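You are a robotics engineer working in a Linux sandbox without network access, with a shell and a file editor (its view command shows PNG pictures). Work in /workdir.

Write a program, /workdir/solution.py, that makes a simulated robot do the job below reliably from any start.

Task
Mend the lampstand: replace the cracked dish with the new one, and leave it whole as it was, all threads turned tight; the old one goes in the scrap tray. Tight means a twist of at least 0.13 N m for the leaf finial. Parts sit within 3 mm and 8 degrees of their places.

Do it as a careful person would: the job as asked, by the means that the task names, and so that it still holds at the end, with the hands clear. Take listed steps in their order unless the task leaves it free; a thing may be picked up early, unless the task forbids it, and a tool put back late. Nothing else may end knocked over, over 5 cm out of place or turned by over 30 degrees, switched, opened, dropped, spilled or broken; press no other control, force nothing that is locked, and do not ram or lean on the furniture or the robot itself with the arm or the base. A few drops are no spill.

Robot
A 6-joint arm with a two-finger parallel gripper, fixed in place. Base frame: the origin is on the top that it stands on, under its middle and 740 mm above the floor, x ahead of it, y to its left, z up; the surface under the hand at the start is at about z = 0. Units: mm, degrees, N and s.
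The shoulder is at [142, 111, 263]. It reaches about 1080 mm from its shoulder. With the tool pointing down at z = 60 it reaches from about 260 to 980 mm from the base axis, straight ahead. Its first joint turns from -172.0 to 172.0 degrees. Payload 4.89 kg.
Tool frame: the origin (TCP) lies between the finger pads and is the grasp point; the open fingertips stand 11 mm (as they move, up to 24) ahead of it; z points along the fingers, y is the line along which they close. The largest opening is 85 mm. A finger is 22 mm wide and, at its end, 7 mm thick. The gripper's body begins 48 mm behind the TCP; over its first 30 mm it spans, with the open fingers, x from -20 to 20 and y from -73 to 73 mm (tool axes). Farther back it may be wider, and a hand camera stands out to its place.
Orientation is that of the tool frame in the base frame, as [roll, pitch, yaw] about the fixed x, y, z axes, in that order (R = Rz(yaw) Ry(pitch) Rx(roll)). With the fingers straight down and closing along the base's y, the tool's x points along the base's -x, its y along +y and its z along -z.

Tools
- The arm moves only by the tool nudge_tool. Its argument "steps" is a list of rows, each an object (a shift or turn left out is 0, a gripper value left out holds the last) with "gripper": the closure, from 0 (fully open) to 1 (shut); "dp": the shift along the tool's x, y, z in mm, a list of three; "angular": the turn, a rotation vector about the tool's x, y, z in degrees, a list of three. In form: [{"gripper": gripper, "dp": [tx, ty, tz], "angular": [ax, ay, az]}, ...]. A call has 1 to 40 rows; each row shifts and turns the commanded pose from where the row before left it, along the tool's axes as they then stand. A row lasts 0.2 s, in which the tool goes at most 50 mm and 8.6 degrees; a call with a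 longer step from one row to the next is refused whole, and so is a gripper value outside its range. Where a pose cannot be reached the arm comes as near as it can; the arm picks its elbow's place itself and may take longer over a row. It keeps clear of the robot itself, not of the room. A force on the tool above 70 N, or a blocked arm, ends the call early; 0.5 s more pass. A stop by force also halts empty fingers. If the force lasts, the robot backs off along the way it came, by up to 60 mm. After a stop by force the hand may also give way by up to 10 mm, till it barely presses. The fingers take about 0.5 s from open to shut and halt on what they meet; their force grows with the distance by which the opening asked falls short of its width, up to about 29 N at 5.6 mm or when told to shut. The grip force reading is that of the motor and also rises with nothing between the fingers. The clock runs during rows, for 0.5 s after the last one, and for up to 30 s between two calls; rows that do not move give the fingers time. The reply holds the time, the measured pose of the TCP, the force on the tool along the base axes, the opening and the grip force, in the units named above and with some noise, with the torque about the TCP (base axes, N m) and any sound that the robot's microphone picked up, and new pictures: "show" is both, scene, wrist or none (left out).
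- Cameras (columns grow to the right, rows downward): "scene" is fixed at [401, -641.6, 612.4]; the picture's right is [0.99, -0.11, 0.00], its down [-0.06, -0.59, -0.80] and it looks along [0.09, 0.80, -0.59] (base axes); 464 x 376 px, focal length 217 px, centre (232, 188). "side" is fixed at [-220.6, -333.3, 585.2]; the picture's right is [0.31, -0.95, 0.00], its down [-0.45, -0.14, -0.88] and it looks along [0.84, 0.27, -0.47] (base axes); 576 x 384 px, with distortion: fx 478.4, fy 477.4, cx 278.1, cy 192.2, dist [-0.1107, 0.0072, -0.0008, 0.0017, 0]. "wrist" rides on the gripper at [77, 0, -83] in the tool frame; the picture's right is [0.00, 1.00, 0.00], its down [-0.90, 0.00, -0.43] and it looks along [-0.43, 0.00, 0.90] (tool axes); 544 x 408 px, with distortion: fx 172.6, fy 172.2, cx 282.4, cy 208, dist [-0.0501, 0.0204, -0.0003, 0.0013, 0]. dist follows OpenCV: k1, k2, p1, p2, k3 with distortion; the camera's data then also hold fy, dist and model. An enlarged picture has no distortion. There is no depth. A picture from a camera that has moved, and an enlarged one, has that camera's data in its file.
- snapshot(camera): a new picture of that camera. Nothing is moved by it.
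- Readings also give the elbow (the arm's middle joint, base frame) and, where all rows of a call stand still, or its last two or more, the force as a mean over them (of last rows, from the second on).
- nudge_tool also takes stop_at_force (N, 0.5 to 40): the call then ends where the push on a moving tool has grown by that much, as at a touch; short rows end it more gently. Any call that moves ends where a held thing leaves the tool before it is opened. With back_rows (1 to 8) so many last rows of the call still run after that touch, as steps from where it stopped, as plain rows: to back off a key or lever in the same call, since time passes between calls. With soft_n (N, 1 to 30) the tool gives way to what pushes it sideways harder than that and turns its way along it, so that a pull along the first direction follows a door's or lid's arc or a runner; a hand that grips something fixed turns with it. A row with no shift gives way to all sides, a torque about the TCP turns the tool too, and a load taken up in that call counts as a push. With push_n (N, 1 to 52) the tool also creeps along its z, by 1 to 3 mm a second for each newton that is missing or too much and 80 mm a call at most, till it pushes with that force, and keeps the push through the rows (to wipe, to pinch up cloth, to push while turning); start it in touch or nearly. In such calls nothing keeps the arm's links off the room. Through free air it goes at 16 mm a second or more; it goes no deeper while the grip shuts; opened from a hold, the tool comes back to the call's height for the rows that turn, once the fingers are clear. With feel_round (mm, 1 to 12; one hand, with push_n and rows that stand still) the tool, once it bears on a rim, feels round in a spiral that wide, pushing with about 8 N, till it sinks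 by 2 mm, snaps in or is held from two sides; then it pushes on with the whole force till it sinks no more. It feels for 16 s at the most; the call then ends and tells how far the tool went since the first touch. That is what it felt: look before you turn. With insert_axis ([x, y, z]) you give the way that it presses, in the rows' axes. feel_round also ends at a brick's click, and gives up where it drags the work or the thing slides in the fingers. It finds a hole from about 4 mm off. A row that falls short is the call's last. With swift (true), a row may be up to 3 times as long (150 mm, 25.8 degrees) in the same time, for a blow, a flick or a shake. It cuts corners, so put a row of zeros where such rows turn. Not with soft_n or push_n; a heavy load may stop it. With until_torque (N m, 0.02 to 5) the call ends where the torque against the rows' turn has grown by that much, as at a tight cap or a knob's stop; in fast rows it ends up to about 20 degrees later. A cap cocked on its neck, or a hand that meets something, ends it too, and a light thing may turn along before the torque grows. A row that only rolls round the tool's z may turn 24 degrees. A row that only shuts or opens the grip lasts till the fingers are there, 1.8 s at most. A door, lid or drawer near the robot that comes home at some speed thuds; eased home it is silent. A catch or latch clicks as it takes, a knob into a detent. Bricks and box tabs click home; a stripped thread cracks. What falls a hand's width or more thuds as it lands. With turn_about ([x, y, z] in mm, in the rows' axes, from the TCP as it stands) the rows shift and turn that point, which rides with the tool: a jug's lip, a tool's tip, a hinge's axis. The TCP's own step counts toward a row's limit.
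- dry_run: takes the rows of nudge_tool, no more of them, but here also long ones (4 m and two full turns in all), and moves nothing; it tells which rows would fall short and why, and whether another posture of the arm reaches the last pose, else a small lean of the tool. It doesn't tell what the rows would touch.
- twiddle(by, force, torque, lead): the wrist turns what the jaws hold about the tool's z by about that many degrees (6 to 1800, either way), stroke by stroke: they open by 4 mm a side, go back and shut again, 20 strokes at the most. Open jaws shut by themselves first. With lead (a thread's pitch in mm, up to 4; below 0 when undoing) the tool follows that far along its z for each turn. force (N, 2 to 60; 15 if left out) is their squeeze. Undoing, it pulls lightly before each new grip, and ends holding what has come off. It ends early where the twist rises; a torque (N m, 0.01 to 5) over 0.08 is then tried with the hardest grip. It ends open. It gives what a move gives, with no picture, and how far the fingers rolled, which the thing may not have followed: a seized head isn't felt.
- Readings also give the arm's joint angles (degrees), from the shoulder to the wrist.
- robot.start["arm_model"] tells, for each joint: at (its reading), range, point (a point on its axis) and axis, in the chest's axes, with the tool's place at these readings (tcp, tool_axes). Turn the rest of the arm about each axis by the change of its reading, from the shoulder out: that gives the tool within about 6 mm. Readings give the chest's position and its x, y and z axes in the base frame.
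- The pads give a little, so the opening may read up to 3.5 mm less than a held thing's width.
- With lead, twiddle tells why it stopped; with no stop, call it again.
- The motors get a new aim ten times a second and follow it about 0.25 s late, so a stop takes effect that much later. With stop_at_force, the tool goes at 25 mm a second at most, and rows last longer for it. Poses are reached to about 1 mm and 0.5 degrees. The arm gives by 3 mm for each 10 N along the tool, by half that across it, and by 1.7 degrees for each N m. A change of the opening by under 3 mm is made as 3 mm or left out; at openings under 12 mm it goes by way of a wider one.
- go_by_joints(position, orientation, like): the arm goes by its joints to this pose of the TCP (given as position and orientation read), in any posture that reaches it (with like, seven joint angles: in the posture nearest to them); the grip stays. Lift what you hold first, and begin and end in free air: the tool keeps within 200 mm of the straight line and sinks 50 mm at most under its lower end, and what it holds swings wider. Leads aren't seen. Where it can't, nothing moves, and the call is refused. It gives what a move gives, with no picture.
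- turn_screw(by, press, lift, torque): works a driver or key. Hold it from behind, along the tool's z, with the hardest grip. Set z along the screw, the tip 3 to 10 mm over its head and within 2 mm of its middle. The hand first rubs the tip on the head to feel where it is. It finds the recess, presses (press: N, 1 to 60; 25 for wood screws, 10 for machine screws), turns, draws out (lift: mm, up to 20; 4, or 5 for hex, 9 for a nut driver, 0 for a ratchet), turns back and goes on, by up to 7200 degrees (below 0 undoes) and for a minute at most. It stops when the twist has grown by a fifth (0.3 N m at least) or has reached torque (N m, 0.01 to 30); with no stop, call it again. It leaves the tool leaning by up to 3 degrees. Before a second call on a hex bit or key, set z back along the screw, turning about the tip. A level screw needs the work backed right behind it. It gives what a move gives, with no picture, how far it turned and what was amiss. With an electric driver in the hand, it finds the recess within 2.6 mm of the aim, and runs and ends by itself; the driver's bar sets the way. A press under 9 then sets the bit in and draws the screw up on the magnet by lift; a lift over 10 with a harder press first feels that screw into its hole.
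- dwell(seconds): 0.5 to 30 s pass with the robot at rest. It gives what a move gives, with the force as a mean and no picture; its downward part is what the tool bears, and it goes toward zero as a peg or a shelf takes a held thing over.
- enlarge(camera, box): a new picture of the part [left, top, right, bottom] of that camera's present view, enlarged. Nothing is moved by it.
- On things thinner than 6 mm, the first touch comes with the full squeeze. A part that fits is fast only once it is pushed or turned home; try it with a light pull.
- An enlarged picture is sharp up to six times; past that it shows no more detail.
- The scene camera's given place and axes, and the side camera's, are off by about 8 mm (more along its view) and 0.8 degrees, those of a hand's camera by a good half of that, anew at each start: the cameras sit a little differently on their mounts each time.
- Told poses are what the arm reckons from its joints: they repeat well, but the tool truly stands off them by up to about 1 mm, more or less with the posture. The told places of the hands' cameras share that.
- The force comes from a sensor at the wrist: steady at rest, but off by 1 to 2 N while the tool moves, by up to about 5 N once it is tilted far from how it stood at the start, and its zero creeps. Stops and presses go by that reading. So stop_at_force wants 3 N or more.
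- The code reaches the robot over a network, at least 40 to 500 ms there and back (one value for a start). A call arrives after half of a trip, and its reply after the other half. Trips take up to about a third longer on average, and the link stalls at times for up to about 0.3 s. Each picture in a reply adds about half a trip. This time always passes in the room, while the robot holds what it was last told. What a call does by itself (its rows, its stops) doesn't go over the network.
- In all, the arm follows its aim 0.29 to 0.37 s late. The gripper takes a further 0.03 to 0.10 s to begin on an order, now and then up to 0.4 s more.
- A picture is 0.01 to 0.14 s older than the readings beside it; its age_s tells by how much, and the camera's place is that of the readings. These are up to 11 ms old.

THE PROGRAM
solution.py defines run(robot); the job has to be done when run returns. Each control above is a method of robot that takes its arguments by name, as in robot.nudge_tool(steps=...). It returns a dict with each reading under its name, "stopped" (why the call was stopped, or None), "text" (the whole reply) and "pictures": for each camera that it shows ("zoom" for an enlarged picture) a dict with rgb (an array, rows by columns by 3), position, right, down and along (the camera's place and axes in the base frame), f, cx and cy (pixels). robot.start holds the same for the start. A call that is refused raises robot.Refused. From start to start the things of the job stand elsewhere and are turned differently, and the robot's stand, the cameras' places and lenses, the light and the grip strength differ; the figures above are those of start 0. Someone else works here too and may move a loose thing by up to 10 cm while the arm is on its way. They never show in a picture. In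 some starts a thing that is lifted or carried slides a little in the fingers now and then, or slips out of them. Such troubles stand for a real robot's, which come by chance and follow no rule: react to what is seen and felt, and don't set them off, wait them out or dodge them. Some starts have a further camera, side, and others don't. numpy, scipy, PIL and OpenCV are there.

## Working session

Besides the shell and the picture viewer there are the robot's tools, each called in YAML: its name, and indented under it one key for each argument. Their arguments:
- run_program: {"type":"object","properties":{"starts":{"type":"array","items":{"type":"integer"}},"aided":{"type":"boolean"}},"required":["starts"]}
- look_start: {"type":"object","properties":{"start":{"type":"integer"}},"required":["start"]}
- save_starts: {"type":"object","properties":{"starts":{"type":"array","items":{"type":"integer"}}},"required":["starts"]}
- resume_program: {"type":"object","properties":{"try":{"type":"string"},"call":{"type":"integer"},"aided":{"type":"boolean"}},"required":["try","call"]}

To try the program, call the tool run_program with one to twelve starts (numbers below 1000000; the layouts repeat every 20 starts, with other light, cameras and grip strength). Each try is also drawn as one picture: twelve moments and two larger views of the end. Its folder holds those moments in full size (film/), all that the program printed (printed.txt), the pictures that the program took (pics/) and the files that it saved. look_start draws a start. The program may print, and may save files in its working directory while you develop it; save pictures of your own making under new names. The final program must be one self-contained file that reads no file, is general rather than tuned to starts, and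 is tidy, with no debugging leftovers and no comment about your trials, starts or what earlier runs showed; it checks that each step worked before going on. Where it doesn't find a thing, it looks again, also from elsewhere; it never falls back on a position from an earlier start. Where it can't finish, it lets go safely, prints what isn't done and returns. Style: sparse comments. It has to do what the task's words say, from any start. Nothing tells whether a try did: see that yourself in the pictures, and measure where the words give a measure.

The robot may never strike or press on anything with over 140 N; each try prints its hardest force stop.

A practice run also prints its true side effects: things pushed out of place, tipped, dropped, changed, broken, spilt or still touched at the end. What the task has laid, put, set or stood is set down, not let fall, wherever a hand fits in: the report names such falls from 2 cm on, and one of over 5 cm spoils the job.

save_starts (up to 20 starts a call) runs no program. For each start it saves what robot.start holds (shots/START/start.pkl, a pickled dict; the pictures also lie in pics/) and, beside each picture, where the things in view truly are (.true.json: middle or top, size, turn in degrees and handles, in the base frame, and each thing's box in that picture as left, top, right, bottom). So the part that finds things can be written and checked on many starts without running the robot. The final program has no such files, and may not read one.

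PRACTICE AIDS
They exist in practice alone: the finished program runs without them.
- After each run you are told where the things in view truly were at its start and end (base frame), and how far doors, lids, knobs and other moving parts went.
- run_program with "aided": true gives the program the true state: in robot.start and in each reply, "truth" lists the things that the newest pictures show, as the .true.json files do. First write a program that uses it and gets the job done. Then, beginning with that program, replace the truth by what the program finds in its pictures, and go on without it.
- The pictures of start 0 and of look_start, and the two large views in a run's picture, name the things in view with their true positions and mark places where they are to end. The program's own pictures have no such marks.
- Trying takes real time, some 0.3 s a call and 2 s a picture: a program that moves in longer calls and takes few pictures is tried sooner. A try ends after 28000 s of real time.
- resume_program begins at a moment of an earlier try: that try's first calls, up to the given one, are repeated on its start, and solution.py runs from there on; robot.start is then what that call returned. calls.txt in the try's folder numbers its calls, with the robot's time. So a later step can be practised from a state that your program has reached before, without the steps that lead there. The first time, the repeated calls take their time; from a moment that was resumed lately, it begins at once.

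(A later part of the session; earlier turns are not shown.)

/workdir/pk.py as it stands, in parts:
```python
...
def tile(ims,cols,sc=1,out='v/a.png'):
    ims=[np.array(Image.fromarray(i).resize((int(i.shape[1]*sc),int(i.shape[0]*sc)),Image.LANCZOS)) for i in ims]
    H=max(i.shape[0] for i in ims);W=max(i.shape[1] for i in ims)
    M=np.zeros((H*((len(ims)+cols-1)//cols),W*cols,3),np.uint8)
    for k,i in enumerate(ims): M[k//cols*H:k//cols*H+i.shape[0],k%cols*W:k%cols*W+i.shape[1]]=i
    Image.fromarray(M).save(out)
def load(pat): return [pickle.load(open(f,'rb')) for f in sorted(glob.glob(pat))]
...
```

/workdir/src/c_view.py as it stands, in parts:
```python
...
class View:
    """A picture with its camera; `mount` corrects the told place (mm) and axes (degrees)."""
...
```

```bash
cd /workdir && cat src/c_view.py && cat dev.py pk.py
```

```text
# ---------------------------------------------------------------- seeing

class View:
    """A picture with its camera; `mount` corrects the told place (mm) and axes (degrees)."""

    def __init__(self, picture, mount=np.zeros(6)):
        self.rgb = picture["rgb"]
        self.told = Pose(np.array([picture[k] for k in ("right", "down", "along")], float).T,
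                         np.array(picture["position"], float))
        self.focal = vec(picture["f"], picture.get("fy", picture["f"]))
        self.centre = vec(picture["cx"], picture["cy"]) - 0.5
        self.dist = picture.get("dist")
        self.mount(mount)
        smooth = cv2.GaussianBlur(np.log(self.rgb.astype(np.float32) + 25), (0, 0), 1.0)
        gx, gy = (cv2.Scharr(smooth, cv2.CV_32F, *d) / 32 for d in ((1, 0), (0, 1)))
        self.tensor = np.stack([(gx * gx - gy * gy).sum(2), 2 * (gx * gy).sum(2), (gx * gx + gy * gy).sum(2)], 2)
        self.floor = 4 * float(np.median(self.tensor[..., 2])) + 1e-4
        self.fields = {}
        self.wood, self.brass, self.blue = self._colours()

    def _colours(self):
        level = np.log(cv2.GaussianBlur(self.rgb.astype(np.float32), (0, 0), 1.0) + 8)
        red, yellow = level[..., 0] - level[..., 1], level[..., 1] - level[..., 2]
        red0, yellow0 = 0.3, 0.39
        for tolerance in (0.16, 0.1):
            near = (abs(red - red0) < tolerance) & (abs(yellow - yellow0) < tolerance)
            if near.mean() > 0.08:
                red0, yellow0 = np.median(red[near]), np.median(yellow[near])
        wood = (abs(red - red0) < 0.13) & (abs(yellow - yellow0) < 0.15)
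        brass = (yellow > yellow0 + 0.2) & (red < red0 + 0.6 * (yellow - yellow0))
        return wood, ndimage.binary_fill_holes(ndimage.binary_closing(brass, iterations=2)), (red < -0.08) & (yellow < 0)

    def mount(self, mount):
        self.pose = self.told @ Pose(spin(mount[3:]), mount[:3])

    def pixels(self, P):
        q = (P - self.pose.t) @ self.pose.R
        x, y = (q[..., i] / np.maximum(q[..., 2], 1.0) for i in (0, 1))
        if self.dist is not None:
            k1, k2, p1, p2, k3 = self.dist
            r2 = np.minimum(x * x + y * y, 5.0)
            gain = 1 + r2 * (k1 + r2 * (k2 + r2 * k3))
            x, y = x * gain + 2 * p1 * x * y + p2 * (r2 + 2 * x * x), y * gain + p1 * (r2 + 2 * y * y) + 2 * p2 * x * y
        return np.stack([x, y], -1) * self.focal + self.centre

    def scale(self, point):
        return self.focal[0] / max((point - self.pose.t) @ self.pose.R[:, 2], 30.0)

    def sample(self, image, uv):
        """The image's nearest pixels, and whether each lies in the picture."""
        u, v = (np.round(uv[..., i]).astype(int) for i in (0, 1))
        uc, vc = np.clip(u, 0, image.shape[1] - 1), np.clip(v, 0, image.shape[0] - 1)
        return image[vc, uc], (u == uc) & (v == vc)

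    def on_plane(self, uv, z):
        k = np.array([[self.focal[0], 0, self.centre[0]], [0, self.focal[1], self.centre[1]], [0, 0, 1]])
        xy = cv2.undistortPoints(np.array(uv, float).reshape(-1, 1, 2), k, self.dist)[:, 0]
        rays = np.c_[xy, np.ones(len(xy))] @ self.pose.R.T
        return self.pose.t + rays * ((z - self.pose.t[2]) / np.minimum(rays[:, 2:], -1e-3))

    def silhouette(self, shape, pose):
        mask = np.zeros(self.wood.shape, np.uint8)
        for hull in shape.hulls:
            corners = np.round(self.pixels(pose(hull)).clip(-5000, 5000)).astype(np.int32)
            cv2.fillConvexPoly(mask, cv2.convexHull(corners), 1)
        return mask > 0

    def field(self, blur):
        """Edge directions as doubled angles, near unit length on any clear edge."""
        blur = max(0.5, round(blur * 2) / 2)
        if blur not in self.fields:
            t = cv2.GaussianBlur(self.tensor, (0, 0), blur)
            self.fields[blur] = t[..., :2] / (t[..., 2:] + self.floor)
        return self.fields[blur]

    def outline(self, shape, pose, others=(), spacing=2.0):
        """The shape's visible edge points and their normals in the picture."""
        P, T = shape.edges(pose.inverse()(self.pose.t), spacing)
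        P, T = pose(P), T @ pose.R.T
        toward = self.pose.t - P
        toward /= norm(toward)[:, None]
        for body, at in [(shape, pose), *others]:
            back = at.inverse()
            if body is not shape and norm(np.cross(at(body.middle) - P, toward)).min(initial=1e3) > body.size:
                continue
            reach = min(norm(at(body.middle) - pose(shape.middle)) + body.size + shape.size, 160)
            steps = np.cumsum(np.linspace(0.7, 2.5, int(reach / 1.6)))
            rays = back(P)[:, None] + steps[:, None] * (toward @ at.R)[:, None]
            seen = body.distance(rays).min(1, initial=0) > -0.55
            P, T, toward = P[seen], T[seen], toward[seen]
        along = self.pixels(P + 0.05 * T) - self.pixels(P - 0.05 * T)
        keep = norm(along) > 0.03 * self.scale(pose.t)
        return P[keep], (along[:, ::-1] * (1, -1))[keep] / norm(along[keep])[:, None]

    def agreement(self, P, normals, shifts, slack):
        """For each shift of the points, how well the picture's edges run along them (up to 1)."""
        if len(P) < 8:
            return np.zeros(len(shifts))
        field = self.field(slack * self.scale(P.mean(0)))
        doubled = np.stack([normals[:, 0] ** 2 - normals[:, 1] ** 2, 2 * normals[:, 0] * normals[:, 1]], 1)
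        values, seen = self.sample(field, self.pixels(P + shifts[:, None]))
        return ((values * doubled).sum(2) * seen).sum(1) / np.maximum(seen.sum(1), 0.7 * len(P))

    def match(self, P, normals, reach):
        """The nearest clear edge within `reach` mm of each point: its pixel and a weight."""
        span = max(2.0, reach * self.scale(P.mean(0)))
        steps = np.arange(-span - 0.5, span + 0.75, 0.5)
        uv = self.pixels(P)
        line = (uv[:, None] + steps[:, None] * normals[:, None]).astype(np.float32)
        t = cv2.remap(self.tensor, line[..., 0], line[..., 1], cv2.INTER_LINEAR)
        nx, ny = normals[:, :1], normals[:, 1:]
        across = t[..., 0] * (nx * nx - ny * ny) + t[..., 1] * 2 * nx * ny
        mid = across[:, 1:-1]
        clear = (mid / (t[:, 1:-1, 2] + self.floor)).clip(0) * ((mid >= across[:, :-2]) & (mid > across[:, 2:]))
        best = (clear ** 2 * mid.clip(0) ** 0.25 * np.exp(-(steps[1:-1] / span) ** 2)).argmax(1)
        rows = np.arange(len(P))
        a, b, c = (across[rows, best + i] for i in range(3))
        offset = steps[best + 1] + 0.25 * ((a - c) / np.minimum(a - 2 * b + c, -1e-9)).clip(-1, 1)
        weight = clear[rows, best] * (clear[rows, best] > 0.3) * self.sample(self.wood, uv)[1]
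        return uv + offset[:, None] * normals, weight


def moved(pose, about, x):
    turn, pivot = spin(x[3:6]), pose(about)
    return Pose(turn @ pose.R, pivot + turn @ (pose.t - pivot) + x[:3])


def refine(views, shape, pose, spread, others=(), reaches=(2.5, 1.5, 0.9), mount=None):
    """Fit the pose to the edges; `spread` is the doubt in x, y, z and the three turns (0 is fixed).

    Given a guess of the camera's mount error, that is fitted too and returned with the pose.
    """
    spread = np.r_[spread, np.zeros(6) if mount is None else (6, 6, 6, 0.5, 0.5, 0.5)]
    free = spread > 0
    x = np.r_[np.zeros(6), np.zeros(6) if mount is None else mount]

    def place(values):
        x[free] = values
        if mount is not None:
            for view in views:
                view.mount(x[6:])
        return moved(pose, shape.middle, x)

    for reach in reaches:
        now, found = place(x[free]), []
        for view in views:
            P, normals = view.outline(shape, now, others)
            if len(P) >= 8:
                target, weight = view.match(P, normals, reach)
                found.append((view, now.inverse()(P), normals, target, weight / view.scale(P.mean(0))))

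        def misfit(values):
            at = place(values)
            parts = [w * ((view.pixels(at(P)) - target) * n).sum(1) for view, P, n, target, w in found]
            return np.concatenate([np.arcsinh(3 * r / reach) for r in parts] + [1.5 * values / spread[free]])

        place(least_squares(misfit, x[free], loss="cauchy", max_nfev=12).x)
    return place(x[free]) if mount is None else (place(x[free]), x[6:])


def quality(views, shape, pose, others=()):
    return float(np.mean([v.agreement(*v.outline(shape, pose, others), np.zeros((1, 3)), 0.25)[0] for v in views]))


def slide(views, shape, pose, half, step, others=()):
    """The best level shift of the pose within `half` mm, and its agreement."""
    shifts = grid(half, step)
    spacing = max(2.0, step, shape.size / 18)
    total = np.mean([v.agreement(*v.outline(shape, pose, others, spacing), shifts, 0.55 * step) for v in views], 0)
    return pose.shifted(shifts[total.argmax()]), float(total.max())


def calibrate(views, shape, pose):
    """The camera's mount error and the shape's pose, from pictures taken all round it."""
    seen = []
    for view in views:
        alone = slide([view], shape, pose, 24, 2.0)[0]
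        alone = refine([view], shape, alone, (4, 4, 8, 0, 0, 0), reaches=(4, 3, 2, 1.2))
        P = view.outline(shape, alone, spacing=8.0)[0]
        seen.append((view, alone.inverse()(P), view.pixels(P)))

    def misfit(x):
        for view in views:
            view.mount(x[3:])
        errors = [(view.pixels(pose.shifted(x[:3])(P)) - uv).ravel() / 4 for view, P, uv in seen]
        return np.concatenate(errors + [x / (50, 50, 1, 6, 6, 6, 0.5, 0.5, 0.5)])

    x = least_squares(misfit, np.zeros(9), loss="soft_l1").x
    return refine(views, shape, pose.shifted(x[:3]), (3, 3, 1, 0, 0, 5), reaches=(2.5, 1.5, 1, 0.8), mount=x[3:])


def candidates(view, shape, count=3):
    """Likely places of an upright brass shape anywhere within reach, with their agreement."""
    places = grid(1000, 8)
    places = places[(norm(places) > 250) & (norm(places) < 1000)]
    inside = shape.skin[::max(1, len(shape.skin) // 40)] * (0.8, 0.8, 1)
    for points in (shape.middle[None], inside):
        brass, seen = view.sample(view.brass, view.pixels(places[:, None] + points))
        cover = (brass & seen).mean(1)
        places, cover = places[cover > 0.6], cover[cover > 0.6]
    found = []
    while len(places) and len(found) < 25:
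        start = places[cover.argmax()]
        pose, score = slide([view], shape, upright(start), 24, 3.0)
        found.append((score, pose))
        far = abs(places - start).max(1) > 24
        places, cover = places[far], cover[far]
    best = []
    for score, pose in sorted(found, key=lambda f: -f[0]):
        if all(norm(pose.t - other.t) > 50 for _, other in best):
            best.append((score, pose))
    return best[:count]


def see_tray(view):
    """The pose of the blue square tray, if all of its outline is in the picture."""
    labels, count = ndimage.label(ndimage.binary_closing(view.blue, iterations=2))
    for label in range(1, count + 1):
        v, u = np.nonzero(labels == label)
        if len(u) < 150:
            continue
        points = view.on_plane(np.c_[u, v], 0.6 * TRAY_WALL)[:, :2].astype(np.float32)
        centre, sides, angle = cv2.minAreaRect(points)
        if abs(vec(*sides) - TRAY_SIDE - 4).max() < 14 and norm(vec(*centre)) < 1050:
            return upright(flat(centre), angle)
    return None


def see_held(view, shape, expected, gap):
    """The held part's pose and its agreement; `view` and `expected` are in the tool frame."""
    fingers = [(Fingers(gap), upright(vec(0, 0, 0)))]
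    shifts = grid(12, 1.5)[:, [0, 2, 1]]
    pivot = expected.inverse()(vec(0, 0, GRIP_DEPTH))
    tries = []
    for angle in (0, -6, 6, -12, 12, -20, 20):
        pose = moved(expected, pivot, vec(0, 0, 0, 0, angle, 0))
        score = view.agreement(*view.outline(shape, pose, fingers), shifts, 0.8) - 0.004 * (norm(shifts) + abs(angle))
        tries.append((score.max(), pose.shifted(shifts[score.argmax()])))
    starts = [expected] + [pose for _, pose in sorted(tries, key=lambda t: -t[0])[:3]]
    fits = [refine([view], shape, pose, (1, 0.4, 1, 0.5, 1.5, 1), fingers) for pose in starts]
    scores = [quality([view], shape, pose, fingers) for pose in fits]
    best = int(np.argmax(scores + vec(0.04, 0, 0, 0)))
    return fits[best], scores[best]
import glob,time
from pk import tile,load
for f in sorted(glob.glob('src/[a-e]_*.py')): exec(compile(open(f).read(),f,'exec'))
def draw(view,*bodies,others=()):
    im=(255*(view.rgb/255.)**.8).astype(np.uint8)
    for shape,pose in bodies:
        P,n=view.outline(shape,pose,others)
        for u in np.round(view.pixels(P)).astype(int):
            if 0<=u[0]<im.shape[1]-1 and 0<=u[1]<im.shape[0]-1: im[u[1]:u[1]+2,u[0]:u[0]+2]=(0,255,255)
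    return im
def truth(d,name):
    for t in d['truth'] or []:
        if name in t['name']: return t
np.set_printoptions(precision=2,suppress=True,linewidth=150)
import sys,pickle,numpy as np,glob
from PIL import Image
def tile(ims,cols,sc=1,out='v/a.png'):
    ims=[np.array(Image.fromarray(i).resize((int(i.shape[1]*sc),int(i.shape[0]*sc)),Image.LANCZOS)) for i in ims]
    H=max(i.shape[0] for i in ims);W=max(i.shape[1] for i in ims)
    M=np.zeros((H*((len(ims)+cols-1)//cols),W*cols,3),np.uint8)
    for k,i in enumerate(ims): M[k//cols*H:k//cols*H+i.shape[0],k%cols*W:k%cols*W+i.shape[1]]=i
    Image.fromarray(M).save(out)
def load(pat): return [pickle.load(open(f,'rb')) for f in sorted(glob.glob(pat))]
if __name__=='__main__':
    tile([d['cam']['rgb'] for p in sys.argv[3:] for d in load(p)],int(sys.argv[1]),float(sys.argv[2]))
```

```bash
cd /workdir && cat aided.py && cat t4.py
```

```text
import pickle
import numpy as np
from scipy.spatial.transform import Rotation as Rot
UP = np.array([0,0,1.])
def axes(yaw, tilt=0.):
    return Rot.from_euler('z', yaw, degrees=True).as_matrix() @ np.diag([-1., 1, -1]) @ Rot.from_euler('y', -tilt, degrees=True).as_matrix()
def project(cam, P):
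    P = np.asarray(P, float) - cam['position']
    z = P @ np.asarray(cam['along'])
    x, y = P @ np.asarray(cam['right']) / z, P @ np.asarray(cam['down']) / z
    if cam.get('dist') is not None:
        k1, k2, p1, p2, k3 = cam['dist']
        r2 = x*x + y*y
        g = 1 + r2*(k1 + r2*(k2 + r2*k3))
        x, y = x*g + 2*p1*x*y + p2*(r2 + 2*x*x), y*g + p1*(r2 + 2*y*y) + 2*p2*x*y
    return np.stack([cam['cx'] + cam['f']*x, cam['cy'] + cam.get('fy', cam['f'])*y], -1)
class Lost(Exception): pass
def j1(p): return np.degrees(np.arctan2(p[1], p[0]-60) - np.arcsin(134/np.hypot(p[0]-60, p[1])))
LOG=[]
def log(*a): LOG.append(' '.join(str(x) for x in a)); open('log.txt','w').write('\n'.join(LOG))
class Arm:
    def __init__(s, robot):
        s.r = robot; s.held = None; s.take(robot.start); s.n=0; s.cam=robot.start['pictures']['wrist']
        c=s.cam; s.cp=s.R.T@(c['position']-s.p); s.cR=s.R.T@np.array([c['right'],c['down'],c['along']]).T
    def take(s, o):
        s.o = o; s.p = np.array(o['position'], float); s.F=np.array(o['ft_force'])
        s.R = Rot.from_euler('xyz', o['orientation'], degrees=True).as_matrix()
        y = np.degrees(np.arctan2(-s.R[0,1], s.R[1,1])); j=o['joint angles']
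        s.yaw = y + 360*np.round((j[0]-j[6]-y)/360)
        s.tilt = np.degrees(np.arctan2(-s.R[2,0], -s.R[2,2]))
        if o['stopped'] and 'changed by' not in o['stopped']: log('STOP', o['clock'], s.p, o['stopped'])
        if 'reach' in o['text'] or 'sound' in o['text'] or 'heard' in o['text']: log('NOTE', o['clock'], [l for l in o['text'].split('\n') if 'reach' in l or 'sound' in l or 'heard' in l])
        if s.held and (o['finger_gap'] < s.held-4 or 'left the tool' in (o['stopped'] or '')):
            s.held=None; raise Lost()
        return o
    def nudge(s, rows, **kw):
        for i in range(0,len(rows),40):
            s.take(s.r.nudge_tool(steps=rows[i:i+40], **kw))
            if s.o['stopped']: break
        return s.o
    def go(s, p, yaw=None, tilt=None, step=35, g=None, **kw):
        yaw = s.yaw if yaw is None else yaw; tilt = s.tilt if tilt is None else tilt
        d = np.asarray(p,float)-s.p
        n = int(max(1, np.ceil(np.linalg.norm(d)/step), np.ceil(np.hypot(yaw-s.yaw, tilt-s.tilt)/8)))
        R=s.R; rows=[]
        for i in range(1,n+1):
            R2 = axes(s.yaw+(yaw-s.yaw)*i/n, s.tilt+(tilt-s.tilt)*i/n)
            rows.append({'dp':(R.T@d/n).tolist(),'angular':Rot.from_matrix(R.T@R2).as_rotvec(degrees=True).tolist()}); R=R2
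            if g is not None: rows[-1]['gripper']=float(np.clip(1-g/85,0,1))
        return s.nudge(rows, **kw)
    def settle(s, p, yaw, tilt, tol=.6):
        for _ in range(5):
            s.go(p,yaw,tilt)
            if np.linalg.norm((s.p-p)[:2])<tol: break
    def travel(s, p, yaw, tilt, z=300, g=None):
        if s.p[2]<z-2: s.go([*s.p[:2],z])
        s.go([*p[:2],max(z,p[2])],yaw,tilt,g=g)
        if p[2]<z-2: s.go(p,yaw,tilt)
    def jaws(s, w): return s.nudge([{'gripper':float(np.clip(1-w/85,0,1))}])
    def zoom(s, P, half, tag):
        C=s.R@s.cR; cam=dict(s.cam,position=s.p+s.R@s.cp,right=C[:,0],down=C[:,1],along=C[:,2])
        u = project(cam,P); h=half*cam['f']/((P-cam['position'])@cam['along'])
        o=s.r.enlarge(camera='wrist',box=[int(max(0,u[0]-h)),int(max(0,u[1]-h)),int(min(544,u[0]+h)),int(min(408,u[1]+h))])
        s.save(o,'zoom',tag); return o
    def snap(s, cam, tag):
        o=s.r.snapshot(camera=cam); s.save(o,cam,tag); return o
    def save(s,o,k,tag):
        s.n+=1; pickle.dump(dict(cam=o['pictures'][k],p=s.p,R=s.R,gap=s.o['finger_gap'],truth=o.get('truth')),open(f'd{s.n:03d}_{tag}.pkl','wb'))
NAMES=dict(fin='leaf finial',small='small wick dish',stem='vase stem',old='cracked dish',new='new dish',tray='scrap tray',foot='lamp foot')
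H=dict(fin=58,small=20,stem=44,old=24,new=24); SEAT=dict(fin=170,small=150,stem=106,old=82,new=82)
GRIP=dict(fin=(32,0,44),small=(14,0,34),stem=(22,0,50),old=(19,27,36),new=(19,27,36))
G=np.array([0,0,18.])
def where(a,k,tag='w'):
    for cam in ('wrist','scene','side'):
        for t in a.snap(cam,tag+'_'+k+'_'+cam).get('truth',[]):
            if t['name']==NAMES[k]:
                p=np.array(t.get('centre',t.get('top')),float)
                if 'foot_top_z' in t: p[2]=t['foot_top_z'][0]
                return p,t['yaw'],t.get('tilt')
    raise SystemError('unseen '+k)
def yaw_for(k,p): return j1(p)+(90 if GRIP[k][1] else 0)
def tcp(k,base,yaw): return base+UP*GRIP[k][0]-axes(yaw,GRIP[k][1])@G
def near(y,c): return y+180*np.round((c-y)/180)
def pick(a,k,L):
    for _ in range(3):
        p,y,t=where(a,k)
        log('pick',k,a.o['clock'],p,y,t)
        if t>8: raise SystemError(f'{k} lies tilted {t} at {p}')
        yaw=near(y,j1(p)) if k=='fin' else yaw_for(k,p)
        onrod=np.hypot(*(p-L)[:2])<5
        top=228 if onrod else p[2]+H[k]
        a.travel(np.array([*p[:2],top+70])+axes(yaw)[:,0]*-40,yaw,0,g=GRIP[k][2])
        a.zoom(p+UP*H[k]*.7,75 if k in('old','new') else 48,'see_'+k)
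        q,y,t=where(a,k,'near')
        if np.linalg.norm(q-p)<3: break
        log('MOVED',k,p,q)
    a.go(tcp(k,q,yaw)*[1,1,0]+UP*a.p[2],yaw,GRIP[k][1])
    a.go(tcp(k,q,yaw)+UP*25,yaw,GRIP[k][1]); a.settle(tcp(k,q,yaw),yaw,GRIP[k][1]); a.jaws(0)
    log('gap',k,a.o['finger_gap'],a.o['finger_force'],a.F)
    if a.o['finger_gap']<3: log('MISSED'); raise Lost()
    a.held=a.o['finger_gap']
    a.go(a.p+UP*(190-q[2] if onrod else 30),step=8); log('lifted',k,a.o['clock'],a.F)
    a.zoom(a.p+a.R@G,70 if k in('old','new') else 45,'held_'+k)
def put(a,k,q):
    yaw=yaw_for(k,q); t=tcp(k,q,yaw)
    a.travel(t+UP*10,yaw,GRIP[k][1],z=a.p[2])
    a.zoom(a.p+a.R@G,70 if k in('old','new') else 45,'held2_'+k)
    a.go(t-UP*6,step=2,stop_at_force=4); log('down',k,a.o['clock'],a.p-t)
    a.held=None; a.jaws(GRIP[k][2]); a.go(a.p+UP*60)
def thread(a,k,L):
    yaw=yaw_for(k,L) if k!='fin' else j1(L)+85; tl=GRIP[k][1]; t=tcp(k,L+UP*179,yaw)
    back=-axes(yaw)[:,0]*(60 if k in ('new',) else 70)*(0.3 if tl else 1)
    a.travel(t+UP*40+back,yaw,tl,z=t[2]+40)
    a.zoom(L+UP*160,45,'rod_'+k)
    o=a.zoom(a.p+a.R@G,70 if k in('old','new') else 45,'held2_'+k)
    for x in o['truth']:
        if x['name']==NAMES[k]:
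            e=np.array(x['centre'])-UP*H[k]/2-(a.p+a.R@G-UP*GRIP[k][0]); log('inhand',k,np.round(e,1),x['tilt'])
            if np.linalg.norm(e)>1.3: t=t-e
    for off in [(0,0)]+[(1.8*np.cos(i*1.047),1.8*np.sin(i*1.047)) for i in range(6)]:
        a.settle(t+[*off,3],yaw,tl)
        a.go(a.p-UP*(6 if k=='fin' else 12),step=1,stop_at_force=5)
        log('try',k,np.round(off,1),np.round(a.p-t,1),bool(a.o['stopped']))
        if a.p[2]<t[2]-(1.8 if k=='fin' else 5): break
        a.go(a.p+UP*4)
    else: raise SystemError('no hole '+k)
    if k=='fin': return
    a.go(a.p*[1,1,0]+UP*(t[2]-179+SEAT[k]-5),step=5,stop_at_force=8); log('seat',k,a.p[2]-(t[2]-179+SEAT[k]),a.F,a.o['stopped'])
    a.held=None; a.jaws(GRIP[k][2]); a.go([*a.p[:2],260])
def roll(d,n): return [{'angular':[0,0,d/n]}]*n
def unscrew(a,L,y):
    psi=near(y,j1(L)-95)
    a.travel(L+UP*260,psi,0,g=44)
    for s in range(20):
        if s: a.nudge([{'gripper':.48}]+roll(180,8))
        a.go(L+UP*(220+s*.5),psi,0); a.jaws(0); f0=a.F[2]
        a.nudge(roll(-180,8)); z0=a.p[2]; F=a.F
        a.nudge([{'dp':[0,0,-1.25]}]*2+[{}]*2)
        log('un',s,z0,a.p[2],F,a.F)
        if a.p[2]-z0>1.2 and a.F[2]-f0>-2.5: break
    a.held=a.o['finger_gap']; a.go(a.p+UP*14,step=5); a.zoom(a.p+a.R@G,45,'held_fin')
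def screw(a,L):
    a.held=None
    a.go(a.p-UP*4,step=1,stop_at_force=4); log('onrod',a.p,a.F)
    psi=a.yaw
    for s in range(20):
        a.nudge([{},{}]); t0=a.o['torque'][2]
        a.nudge([{'angular':[0,0,6],'dp':[0,0,.05 if s==0 else .03]}]*30,until_torque=.07)
        log('in',s,a.p,round(a.yaw),a.F,t0,a.o['torque'][2],a.o['stopped'])
        if a.o['stopped']:
            for i in range(20):
                a.nudge([{}]*3); log('  t',round(a.yaw,1),a.o['torque'][2])
                if a.o['torque'][2]-t0>.2: break
                a.nudge(roll(2,1))
            break
        z=a.p[2]; y=a.yaw+180
        a.nudge([{'gripper':.48}]+roll(-180,8)); a.go(L+UP*z,y,0); a.jaws(0)
    a.jaws(44); a.go(a.p+UP*60)
def run(robot):
    a=Arm(robot)
    try: job(a)
    except SystemError as e: print('FAIL',e); a.go([*a.p[:2],320]); a.snap('wrist','fail')
def job(a):
    L,y,_=where(a,'fin'); L[2]=0
    a.travel(L*[.8,.8,0]+UP*470,j1(L)+10,0,z=470); a.snap('wrist','survey')
    a.go(a.p,a.yaw,25); a.snap('wrist','survey')
    for d,tl in ((-135,0),(-45,25),(45,0),(135,25)):
        yaw=j1(L)+d; c=axes(yaw,tl)@a.cR[:,2]
        a.travel(L+UP*160-c*230-axes(yaw,tl)@a.cp,yaw,tl); a.zoom(L+UP*140,95,'cal')
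    L,y,_=where(a,'fin'); L[2]=0
    Rz=Rot.from_euler('z',y,degrees=True).as_matrix()
    park={k:L+Rz@np.array(v) for k,v in dict(fin=[20,-290,0],small=[-110,-190,0],stem=[0,-180,0]).items()}
    T=where(a,'tray')[0]
    unscrew_done=False
    for k,dest in [('fin',1),('small',1),('stem',1),('old',1),('new',0),('stem',0),('small',0),('fin',0)]:
        for attempt in range(4):
            try:
                if k=='fin' and not unscrew_done: unscrew_done=True; unscrew(a,L,y)
                else: pick(a,k,L)
                if dest: put(a,k,park.get(k,T))
                else: thread(a,k,L)
                break
            except Lost:
                p=a.p.copy(); a.jaws(60); a.go([*a.p[:2],300],a.yaw,0); w=where(a,k,'lost')
                print('LOST',k,dest,a.o['clock'],'tcp',np.round(p-L),'lies',np.round(w[0]-L),w[2]); log('LOST',k,p,w)
    screw(a,L)
    a.snap('scene','end')
from dev import *
import pickle,json
for s in range(20):
    st=pickle.load(open(f'shots/{s}/start.pkl','rb')); th={t['name']:t for f in glob.glob(f'shots/{s}/pics/*.true.json') for t in json.load(open(f))['things']}
    L=flat(th['vase stem']['centre']); N=flat(th['new dish']['centre']); T=flat(th['scrap tray']['top']); t0=time.time(); o=''
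    for c,p in st['pictures'].items():
        v=View(p); o+=' | '+c[:2]+' '+' '.join('%.2f@%d'%(q,norm(x.t-L)) for q,x in candidates(v,WHOLE,2))
        if c=='wrist':
            o+=' N '+' '.join('%.2f@%d'%(q,norm(x.t-N)) for q,x in candidates(v,PARTS[NEW].shape,2)); t=see_tray(v); o+=' T %s'%(None if t is None else int(norm(t.t-T)))
    print(s,o,'%.0fs'%(time.time()-t0))
M=pickle.load(open('mounts.pkl','rb')); ims=[]
for s in (0,2):
    D=load(f'runs/008_start{s}/*cal.pkl'); V=[View(d['cam']) for d in D]; t=truth(D[0],'finial'); L,m=calibrate(V,WHOLE,upright(flat(t['centre']),t['yaw'])); print(L.t,L.yaw,m,quality(V,WHOLE,L))
    for tag,name in dict(fin=FINIAL,small=WICK_DISH,stem=VASE,old=OLD,new=NEW).items():
        for d in load(f'runs/008_start{s}/*held2_{tag}.pkl'):
            tool=Pose(d['R'],d['p']); v=View(d['cam']); v.told=tool.inverse()@v.told; v.mount(m)
            h=dict(fin=32,small=14,stem=22,old=19,new=19)[tag]; y=bearing(d['R'][:,1])-90
            e=tool.inverse()@upright(tool(vec(0,0,18))-UP*h,y)
            p,q=see_held(v,PARTS[name].shape,e,d['gap']); w=tool@p; t=truth(d,name)
            print(tag,'shift',p.t-e.t,'lean %.1f q %.2f'%(w.lean,q),'vs truth',w(PARTS[name].shape.middle)-t['centre'] if t else None)
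            if s==0 and len(ims)<8: ims.append(draw(v,(PARTS[name].shape,p),others=[(Fingers(d['gap']),upright([0,0,0]))]))
    for d in load(f'runs/008_start{s}/*_rod_*.pkl'):
        v=View(d['cam'],m); p=refine([v],ROD_TIP,slide([v],ROD_TIP,L,3,.4)[0],(1,1,0,0,0,0),reaches=(.8,.5)); print('rod',p.t,quality([v],ROD_TIP,p))
tile(ims,4,.8)
```

```bash
cd /workdir && ls shots/0/pics shots/1/pics runs/008_start2 | head -80; python - <<'E'
from dev import *
import pickle,json
ims=[]
for s in (0,1,5,6):
    st=pickle.load(open(f'shots/{s}/start.pkl','rb'))
    ims+= [st['pictures']['scene']['rgb'],st['pictures']['wrist']['rgb']]
tile(ims,4,.85)
print({k:(v if k not in('pictures','text') else '..') for k,v in st.items()})
for s in range(20):
    st=pickle.load(open(f'shots/{s}/start.pkl','rb')); th={t['name']:t for f in glob.glob(f'shots/{s}/pics/*.true.json') for t in json.load(open(f))['things']}
    print(s,np.round(st['position']),np.round(st['orientation']),[(k[:6],np.round(t.get('centre',t.get('top')))[:2].astype(int).tolist()) for k,t in th.items() if k[:4] not in ('crac','smal','leaf','lamp') or 'leaflet' in k],round(th['leaf finial']['yaw']) if 'leaf finial' in th else None)
E
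```

```text
runs/008_start2:
calls.txt
d001_w_fin_wrist.pkl
d002_survey.pkl
d003_survey.pkl
d004_cal.pkl
d005_cal.pkl
d006_cal.pkl
d007_cal.pkl
d008_w_fin_wrist.pkl
d009_w_tray_wrist.pkl
d010_held_fin.pkl
d011_held2_fin.pkl
d012_w_small_wrist.pkl
d013_see_small.pkl
d014_near_small_wrist.pkl
d015_held_small.pkl
d016_held2_small.pkl
d017_w_stem_wrist.pkl
d018_see_stem.pkl
d019_near_stem_wrist.pkl
d020_held_stem.pkl
d021_held2_stem.pkl
d022_w_old_wrist.pkl
d023_see_old.pkl
d024_near_old_wrist.pkl
d025_held_old.pkl
d026_held2_old.pkl
d027_w_new_wrist.pkl
d028_see_new.pkl
d029_near_new_wrist.pkl
d030_held_new.pkl
d031_rod_new.pkl
d032_held2_new.pkl
d033_w_stem_wrist.pkl
d034_see_stem.pkl
d035_near_stem_wrist.pkl
d036_held_stem.pkl
d037_rod_stem.pkl
d038_held2_stem.pkl
d039_w_small_wrist.pkl
d040_see_small.pkl
d041_near_small_wrist.pkl
d042_held_small.pkl
d043_rod_small.pkl
d044_held2_small.pkl
d045_w_fin_wrist.pkl
d046_see_fin.pkl
d047_near_fin_wrist.pkl
d048_held_fin.pkl
d049_rod_fin.pkl
d050_held2_fin.pkl
d051_end.pkl
film
film.png
log.txt
pics
printed.txt
solution.py

shots/0/pics:
000_scene.json
000_scene.png
000_scene.true.json
000_side.json
000_side.png
000_side.true.json
000_wrist.json
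000_wrist.png
000_wrist.true.json

shots/1/pics:
000_scene.json
000_scene.png
000_scene.true.json
000_side.json
000_side.png
000_side.true.json
000_wrist.json
000_wrist.png
{'stopped': None, 'text': '..', 'clock': 0.0, 'position': [528.9, -37.3, 394.6], 'orientation': [180.0, 0.1, -180.0], 'ft_force': [0.2, -0.1, 0.3], 'torque': [0.01, 0.03, 0.01], 'finger_gap': 85.2, 'finger_force': 0.1, 'joint angles': [-21.1, -5.1, 0.0, 102.4, 97.4, 90.0, -21.1], 'elbow': [27.1, 20.1, 685.9], 'chest position': [-0.0, 0.1, 263.0], 'chest axes': [[1.0, 0.0004, 0.0], [-0.0004, 1.0, 0.0], [0.0, 0.0, 1.0]], 'pictures': '..', 'arm_model': {'at': [-21.1, -5.14, 0.0, 102.43, 97.36, 90.01, -21.1], 'range': [[-170.0, 170.0], [-95.0, 112.0], [0.0, 0.0], [2.0, 164.0], [-66.0, 273.0], [-170.0, 170.0], [-175.0, 175.0]], 'point': [[60.0, 0.0, 0.0], [109.7, 128.7, 0.0], [109.7, 128.7, 0.0], [27.0, 20.2, 423.3], [389.7, -119.7, 373.6], [435.5, -1.3, 373.6], [528.9, -37.3, 273.7]], 'axis': [[0.0, 0.0, 1.0], [0.36, 0.9329, 0.0], [0.0, 0.0, 0.0], [0.36, 0.9329, 0.0], [-0.36, -0.9329, 0.0], [-0.9329, 0.36, -0.0012], [0.0011, -0.0006, -1.0]], 'slides': [False, False, False, False, False, False, False], 'tcp': [529.0, -37.4, 131.7], 'tool_axes': [[-1.0, 0.0, -0.0011], [0.0, 1.0, -0.0006], [0.0011, -0.0006, -1.0]]}}
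0 [ 433. -108.  405.] [180.   0. 180.] [('new di', [833, -119]), ('vase s', [600, -90]), ('scrap ', [800, 55]), ('leafle', [418, 140])] 0
1 [500.  39. 378.] [180.  -0. 180.] [('new di', [683, -469]), ('vase s', [538, -240]), ('scrap ', [781, -279]), ('leafle', [741, 39])] -45
2 [ 340. -493.  414.] [-180.    0.  180.] [('new di', [709, -403]), ('vase s', [573, -205]), ('scrap ', [817, -244])] -45
3 [568.  80. 429.] [180.   0. 180.] [('new di', [540, -534]), ('vase s', [502, -276]), ('scrap ', [746, -314]), ('leafle', [592, -4])] -45
4 [ 328. -359.  361.] [ 180.   -0. -180.] [('new di', [617, -383]), ('vase s', [537, -169]), ('scrap ', [781, -208])] -45
5 [621.  58. 454.] [ 180.    0. -180.] [('new di', [551, -454]), ('vase s', [538, -240]), ('scrap ', [781, -279]), ('leafle', [749, 42])] -45
6 [529. -37. 395.] [ 180.    0. -180.] [('new di', [665, -449]), ('vase s', [538, -240]), ('scrap ', [781, -279]), ('leafle', [754, 26])] -45
7 [499.  45. 394.] [-180.   -0.  180.] [('new di', [589, -385]), ('vase s', [502, -134]), ('scrap ', [746, -173]), ('leafle', [620, 204])] -45
8 [525. 200. 418.] [-180.    0.  180.] [('new di', [701, -510]), ('vase s', [608, -240]), ('scrap ', [852, -279]), ('leafle', [695, 44])] -45
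9 [564. 263. 408.] [-180.    0.  180.] [('new di', [803, -201]), ('vase s', [600, -90]), ('scrap ', [800, 55]), ('leafle', [454, 247])] 0
10 [ 425. -217.  393.] [-180.   -0. -180.] [('new di', [481, -386]), ('vase s', [431, -205]), ('scrap ', [675, -244])] -45
11 [513. 139. 349.] [180.   0. 180.] [('new di', [634, -542]), ('vase s', [502, -276]), ('scrap ', [746, -314]), ('leafle', [613, 6]), ('timber', [339, 382])] -45
12 [551. -92. 455.] [ 180.    0. -180.] [('new di', [828, -217]), ('vase s', [600, -90]), ('scrap ', [800, 55])] 0
13 [567. 167. 369.] [180.   0. 180.] [('new di', [637, -499]), ('vase s', [573, -276]), ('scrap ', [817, -315]), ('leafle', [658, -11]), ('timber', [410, 382])] -45
14 [ 236. -458.  439.] [-180.    0. -180.] [('new di', [610, -420]), ('vase s', [573, -205]), ('scrap ', [817, -244])] -45
15 [ 286. -352.  454.] [ 180.    0. -180.] [('new di', [676, -541]), ('vase s', [537, -311]), ('scrap ', [781, -350])] -45
16 [440. 195. 365.] [180.   0. 180.] [('new di', [795, -198]), ('vase s', [600, -90]), ('scrap ', [800, 55]), ('leafle', [482, 206])] 0
17 [ 486. -309.  436.] [-180.    0. -180.] [('new di', [782, -234]), ('vase s', [600, -90]), ('scrap ', [800, 55])] 0
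18 [ 248. -497.  457.] [180.   0. 180.] [('new di', [610, -414]), ('vase s', [573, -205]), ('scrap ', [817, -244])] -45
19 [634. -74. 393.] [180.   0. 180.] [('new di', [696, -440]), ('vase s', [573, -205]), ('scrap ', [817, -244]), ('leafle', [685, 77])] -45
```

View /workdir/v/a.png

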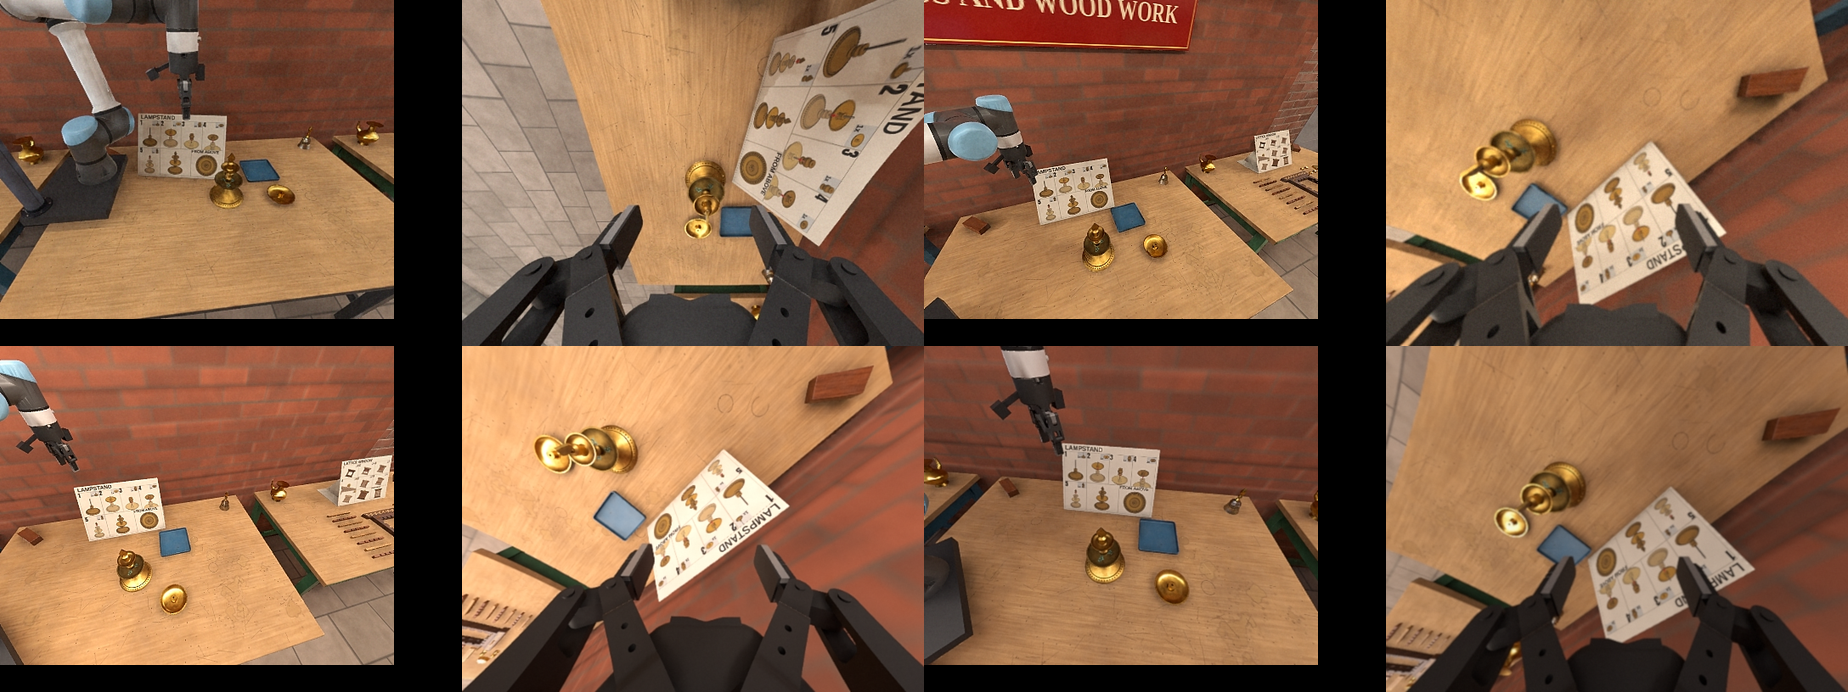

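```bash
cd /workdir && grep -v "^un \|^in \|^  t" runs/008_start0/log.txt | cut -c1-220 | head -70; cat runs/008_start0/printed.txt | cut -c1-250; sed -n 1,6p runs/008_start0/calls.txt | cut -c1-250; nproc
```

```text
down fin 171.4 [ 0.3  0.1 -0.1]
pick small 173.8 [600. -90. 150.] 0.0 0
gap small 22.4 29.0 [0.1 0.7 0.8]
lifted small 187.9 [-0.4  0.2 -1. ]
down small 195.1 [-0.2  0.3  0.6]
pick stem 197.5 [600. -90. 106.] 0.0 0
gap stem 35.6 28.2 [-0.1  0.2 -0.1]
lifted stem 210.7 [-1.1 -0.8 -1.9]
down stem 217.7 [-0.9  0.6 -0.4]
pick old 220.1 [600. -90.  82.] 0.0 0
gap old 22.4 28.6 [-0.6  0.4 -0.6]
STOP 235.5 [597.3 -98.2 220.1] stopped in row 14: the held thing left the tool; the commanded pose is now the measured one
LOST old [597.3 -98.2 220.1] (array([601., -89.,  82.]), -6.0, 0)
pick old 238.5 [601. -89.  82.] -6.0 0
gap old 22.0 29.1 [-0.5  0.2 -0.7]
lifted old 250.3 [-0.5  0.4 -3.6]
down old 259.2 [ 0.47589693  0.62475192 -0.03811744]
pick new 261.7 [ 833. -119.    0.] -90.0 0
gap new 22.4 29.2 [-1.8  0.3 -1.4]
lifted new 279.8 [-1.5 -0.1 -4.6]
inhand new [1.1 2.8 0.6] 0
try new [0 0] [-0.4 -0.5  0.7] True
try new [1.8 0. ] [ 1.9  0.6 -0.4] True
try new [0.9 1.6] [ 0.9  1.4 -9.4] False
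seat new 0.49978015345445215 [-0.7  0.8 -1.6] stopped in row 19: the force on the tool changed by as much as was asked; the commanded pose now lies on the row's line, as far along as the tool got
pick stem 306.9 [ 599. -269.    0.] -15.0 0
gap stem 35.6 28.8 [ 0.3 -0.1  0.7]
lifted stem 321.4 [ 0.1  0.4 -1.5]
inhand stem [-0.4 -0.8 -0.2] 0
try stem [0 0] [-0.1  0.2 -9.3] False
seat stem 0.4000000000000057 [ 0.   0.5 -1.3] stopped in row 14: the force on the tool changed by as much as was asked; the commanded pose now lies on the row's line, as far along as the tool got
pick small 337.3 [ 490. -280.    0.] -25.0 0
gap small 22.0 28.4 [-0.8  0.6  0.6]
STOP 349.8 [ 490.1 -279.7   62.5] stopped in row 4: the held thing left the tool; the commanded pose is now the measured one
LOST small [ 490.1 -279.7   62.5] (array([ 492., -278.,    0.]), -23.0, 0)
pick small 353.4 [ 492. -278.    0.] -23.0 0
gap small 22.4 28.9 [ 0.1 -0.1  0.6]
lifted small 364.8 [-0.2 -0.5 -0.9]
inhand small [-0.9  0.5  0.3] 0
try small [0 0] [ 1.1  0.2 -8.7] False
seat small -0.30000000000001137 [-0.3 -1.2  1. ] stopped in row 6: the force on the tool changed by as much as was asked; the commanded pose now lies on the row's line, as far along as the tool got
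pick fin 381.0 [ 620. -380.    0.] 135.0 0
gap fin 5.9 27.4 [-0.1 -0.1  1.4]
lifted fin 396.3 [ 0.5 -0.6 -0.8]
STOP 398.4 [ 620.8 -379.2  252.6] stopped in row 6: the held thing left the tool; the commanded pose is now the measured one
NOTE 398.4 ['heard: thud']
LOST fin [ 620.8 -379.2  252.6] (array([ 677., -376.,  -13.]), 61.0, 102)
pick fin 400.9 [ 677. -376.  -13.] 61.0 102
LOST old 1 238.5 tcp [ -3.  -8. 220.] lies [ 1.  1. 82.] 0
LOST small 0 353.4 tcp [-110. -190.   62.] lies [-108. -188.    0.] 0
LOST fin 0 400.9 tcp [  21. -289.  253.] lies [  77. -286.  -13.] 102
FAIL fin lies tilted 102 at [ 677. -376.  -13.]
1 0.1 s snapshot
2 1.4 s nudge_tool
3 2.6 s nudge_tool
4 2.8 s snapshot
5 4.7 s nudge_tool
6 4.9 s snapshot
2
```

```bash
cd /workdir && grep "^un \|^in \|^  t\|^onrod\|^try\|^seat\|STOP" runs/008_start2/log.txt | cut -c1-200 | awk 'NR<4||NR>10'; python - <<'E'
from dev import *
for f in ['runs/008_start2/d004_cal.pkl','runs/008_start2/d043_rod_small.pkl','runs/008_start2/d010_held_fin.pkl']:
    d=load(f)[0]; print({k:(v.shape if k=='rgb' else v) for k,v in d['cam'].items()})
E
```

```text
un 0 220.2 220.2 [-0.8  1.6  2.3] [ 0.   0.6 -5.9]
un 1 221.4 221.4 [-4.6  4.   3.7] [-3.3  3.  -1.1]
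un 2 221.5 221.5 [-1.6  3.9  0.4] [ 0.2  2.9 -4.5]
un 10 225.6 225.6 [-5.6  3.9  3.9] [-3.3  2.8 -3.6]
un 11 225.7 225.7 [-1.5  2.6  0.2] [-0.3 -0.4 -6. ]
un 12 225.9 227.6 [ 0.1  0.6 -0.9] [-0.2  0.8 -1. ]
try new [0 0] [-0.5 -0.3 -9.6] False
seat new -0.23811743539063457 [-1.3 -0.1 -2.3] stopped in row 19: the force on the tool changed by as much as was asked; the commanded pose now lies on the row's line, as far along as the tool got
try stem [0 0] [ 0.1  0.5 -9. ] False
seat stem 0.19999999999998863 [-0.6  0.1  0.4] stopped in row 14: the force on the tool changed by as much as was asked; the commanded pose now lies on the row's line, as far along as the tool got
try small [0 0] [ 0.4 -0.7 -9.1] False
seat small -0.7000274155608395 [-1.   0.3  1. ] stopped in row 5: the force on the tool changed by as much as was asked; the commanded pose now lies on the row's line, as far along as the tool got
try fin [0 0] [ 0.1 -0.2 -2.7] False
onrod [ 573.  -205.1  226.8] [-1.5 -1.4 -0.6]
in 0 [ 572.9 -205.2  226.3] -131 [-2.   0.4  5.1] -0.02 0.04 None
in 1 [ 572.9 -205.2  226.5] -130 [-0.6  0.9 -0.5] -0.02 0.03 None
in 2 [ 573.  -204.9  226.7] -131 [-0.2  0.1 -0.1] -0.02 0.02 None
in 3 [ 572.9 -205.3  226.2] -130 [ 1.1 -0.1 -0.9] -0.01 0.01 None
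in 4 [ 573.  -204.9  226.4] -130 [1.7 0.  0.3] -0.01 0.02 None
in 5 [ 573.1 -204.7  226.6] -130 [3.1 1.  0. ] -0.01 0.03 None
in 6 [ 572.9 -205.5  226.3] -131 [-4.  -0.4 -0.1] -0.02 0.03 None
in 7 [ 573.  -204.8  225.9] -131 [-0.5  0.1 -0.4] -0.02 0.02 None
in 8 [ 573.2 -204.9  226. ] -130 [ 0.2  0.7 -0.3] -0.02 0.02 None
in 9 [ 573.1 -204.9  226.3] -131 [ 3.6  0.9 -0.6] 0.0 0.03 None
in 10 [ 573.3 -204.8  226.1] -131 [-1.1  3.3  0.2] 0.0 0.01 None
STOP 595.1 [ 573.1 -204.9  225.8] stopped in row 30: the torque grew by the amount asked; the commanded pose is now the measured one
in 11 [ 573.1 -204.9  225.8] -130 [0.  0.6 0.2] -0.01 -0.09 stopped in row 30: the torque grew by the amount asked; the commanded pose is now the measured one
  t -129.9 -0.08
  t -131.6 0.08
  t -133.5 0.12
  t -135.4 0.12
  t -137.3 0.17
  t -139.4 0.17
  t -141.4 0.19
  t -143.3 0.21
{'position': array([ 669.5, -188.9,  368.2]), 'right': array([ 0.16, -0.99,  0.  ]), 'down': array([-0.89, -0.15,  0.43]), 'along': array([-0.42, -0.07, -0.9 ]), 'f': 526.8, 'cx': 273.6, 'cy': 223.4, 'age_s': 0.045, 'rgb': (410, 544, 3)}
{'position': array([ 567.7, -200.7,  333.4]), 'right': array([ 0.59,  0.81, -0.  ]), 'down': array([ 0.73, -0.53,  0.43]), 'along': array([ 0.35, -0.25, -0.9 ]), 'f': 706.2, 'cx': 276.5, 'cy': 516.3, 'age_s': 0.022, 'rgb': (410, 544, 3)}
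{'position': array([ 627.3, -259.8,  325.6]), 'right': array([-0.71, -0.7 ,  0.  ]), 'down': array([-0.63,  0.64,  0.43]), 'along': array([-0.31,  0.31, -0.9 ]), 'f': 554.2, 'cx': 275.4, 'cy': 87.6, 'age_s': 0.018, 'rgb': (410, 544, 3)}
```

```bash
cd /workdir && ls runs/008_start*/*survey* runs/008_start0/*lost*; python - <<'E'
from dev import *
ims=[]
for d in [load(f'runs/008_start{s}/*survey.pkl')[0] for s in (0,2,3)]+[load('runs/008_start0/*lost_fin*.pkl')[0]]:
    v=View(d['cam']); m=np.zeros_like(v.rgb); m[v.wood]=(120,80,40); m[v.brass]=(255,255,0); m[v.blue]=(0,0,255)
    ims+=[v.rgb,m]
tile(ims,4,.85)
E
```

```text
runs/008_start0/d002_survey.pkl
runs/008_start0/d003_survey.pkl
runs/008_start0/d025_lost_old_wrist.pkl
runs/008_start0/d046_lost_small_wrist.pkl
runs/008_start0/d057_lost_fin_wrist.pkl
runs/008_start1/d002_survey.pkl
runs/008_start1/d003_survey.pkl
runs/008_start2/d002_survey.pkl
runs/008_start2/d003_survey.pkl
runs/008_start3/d002_survey.pkl
runs/008_start3/d003_survey.pkl
```

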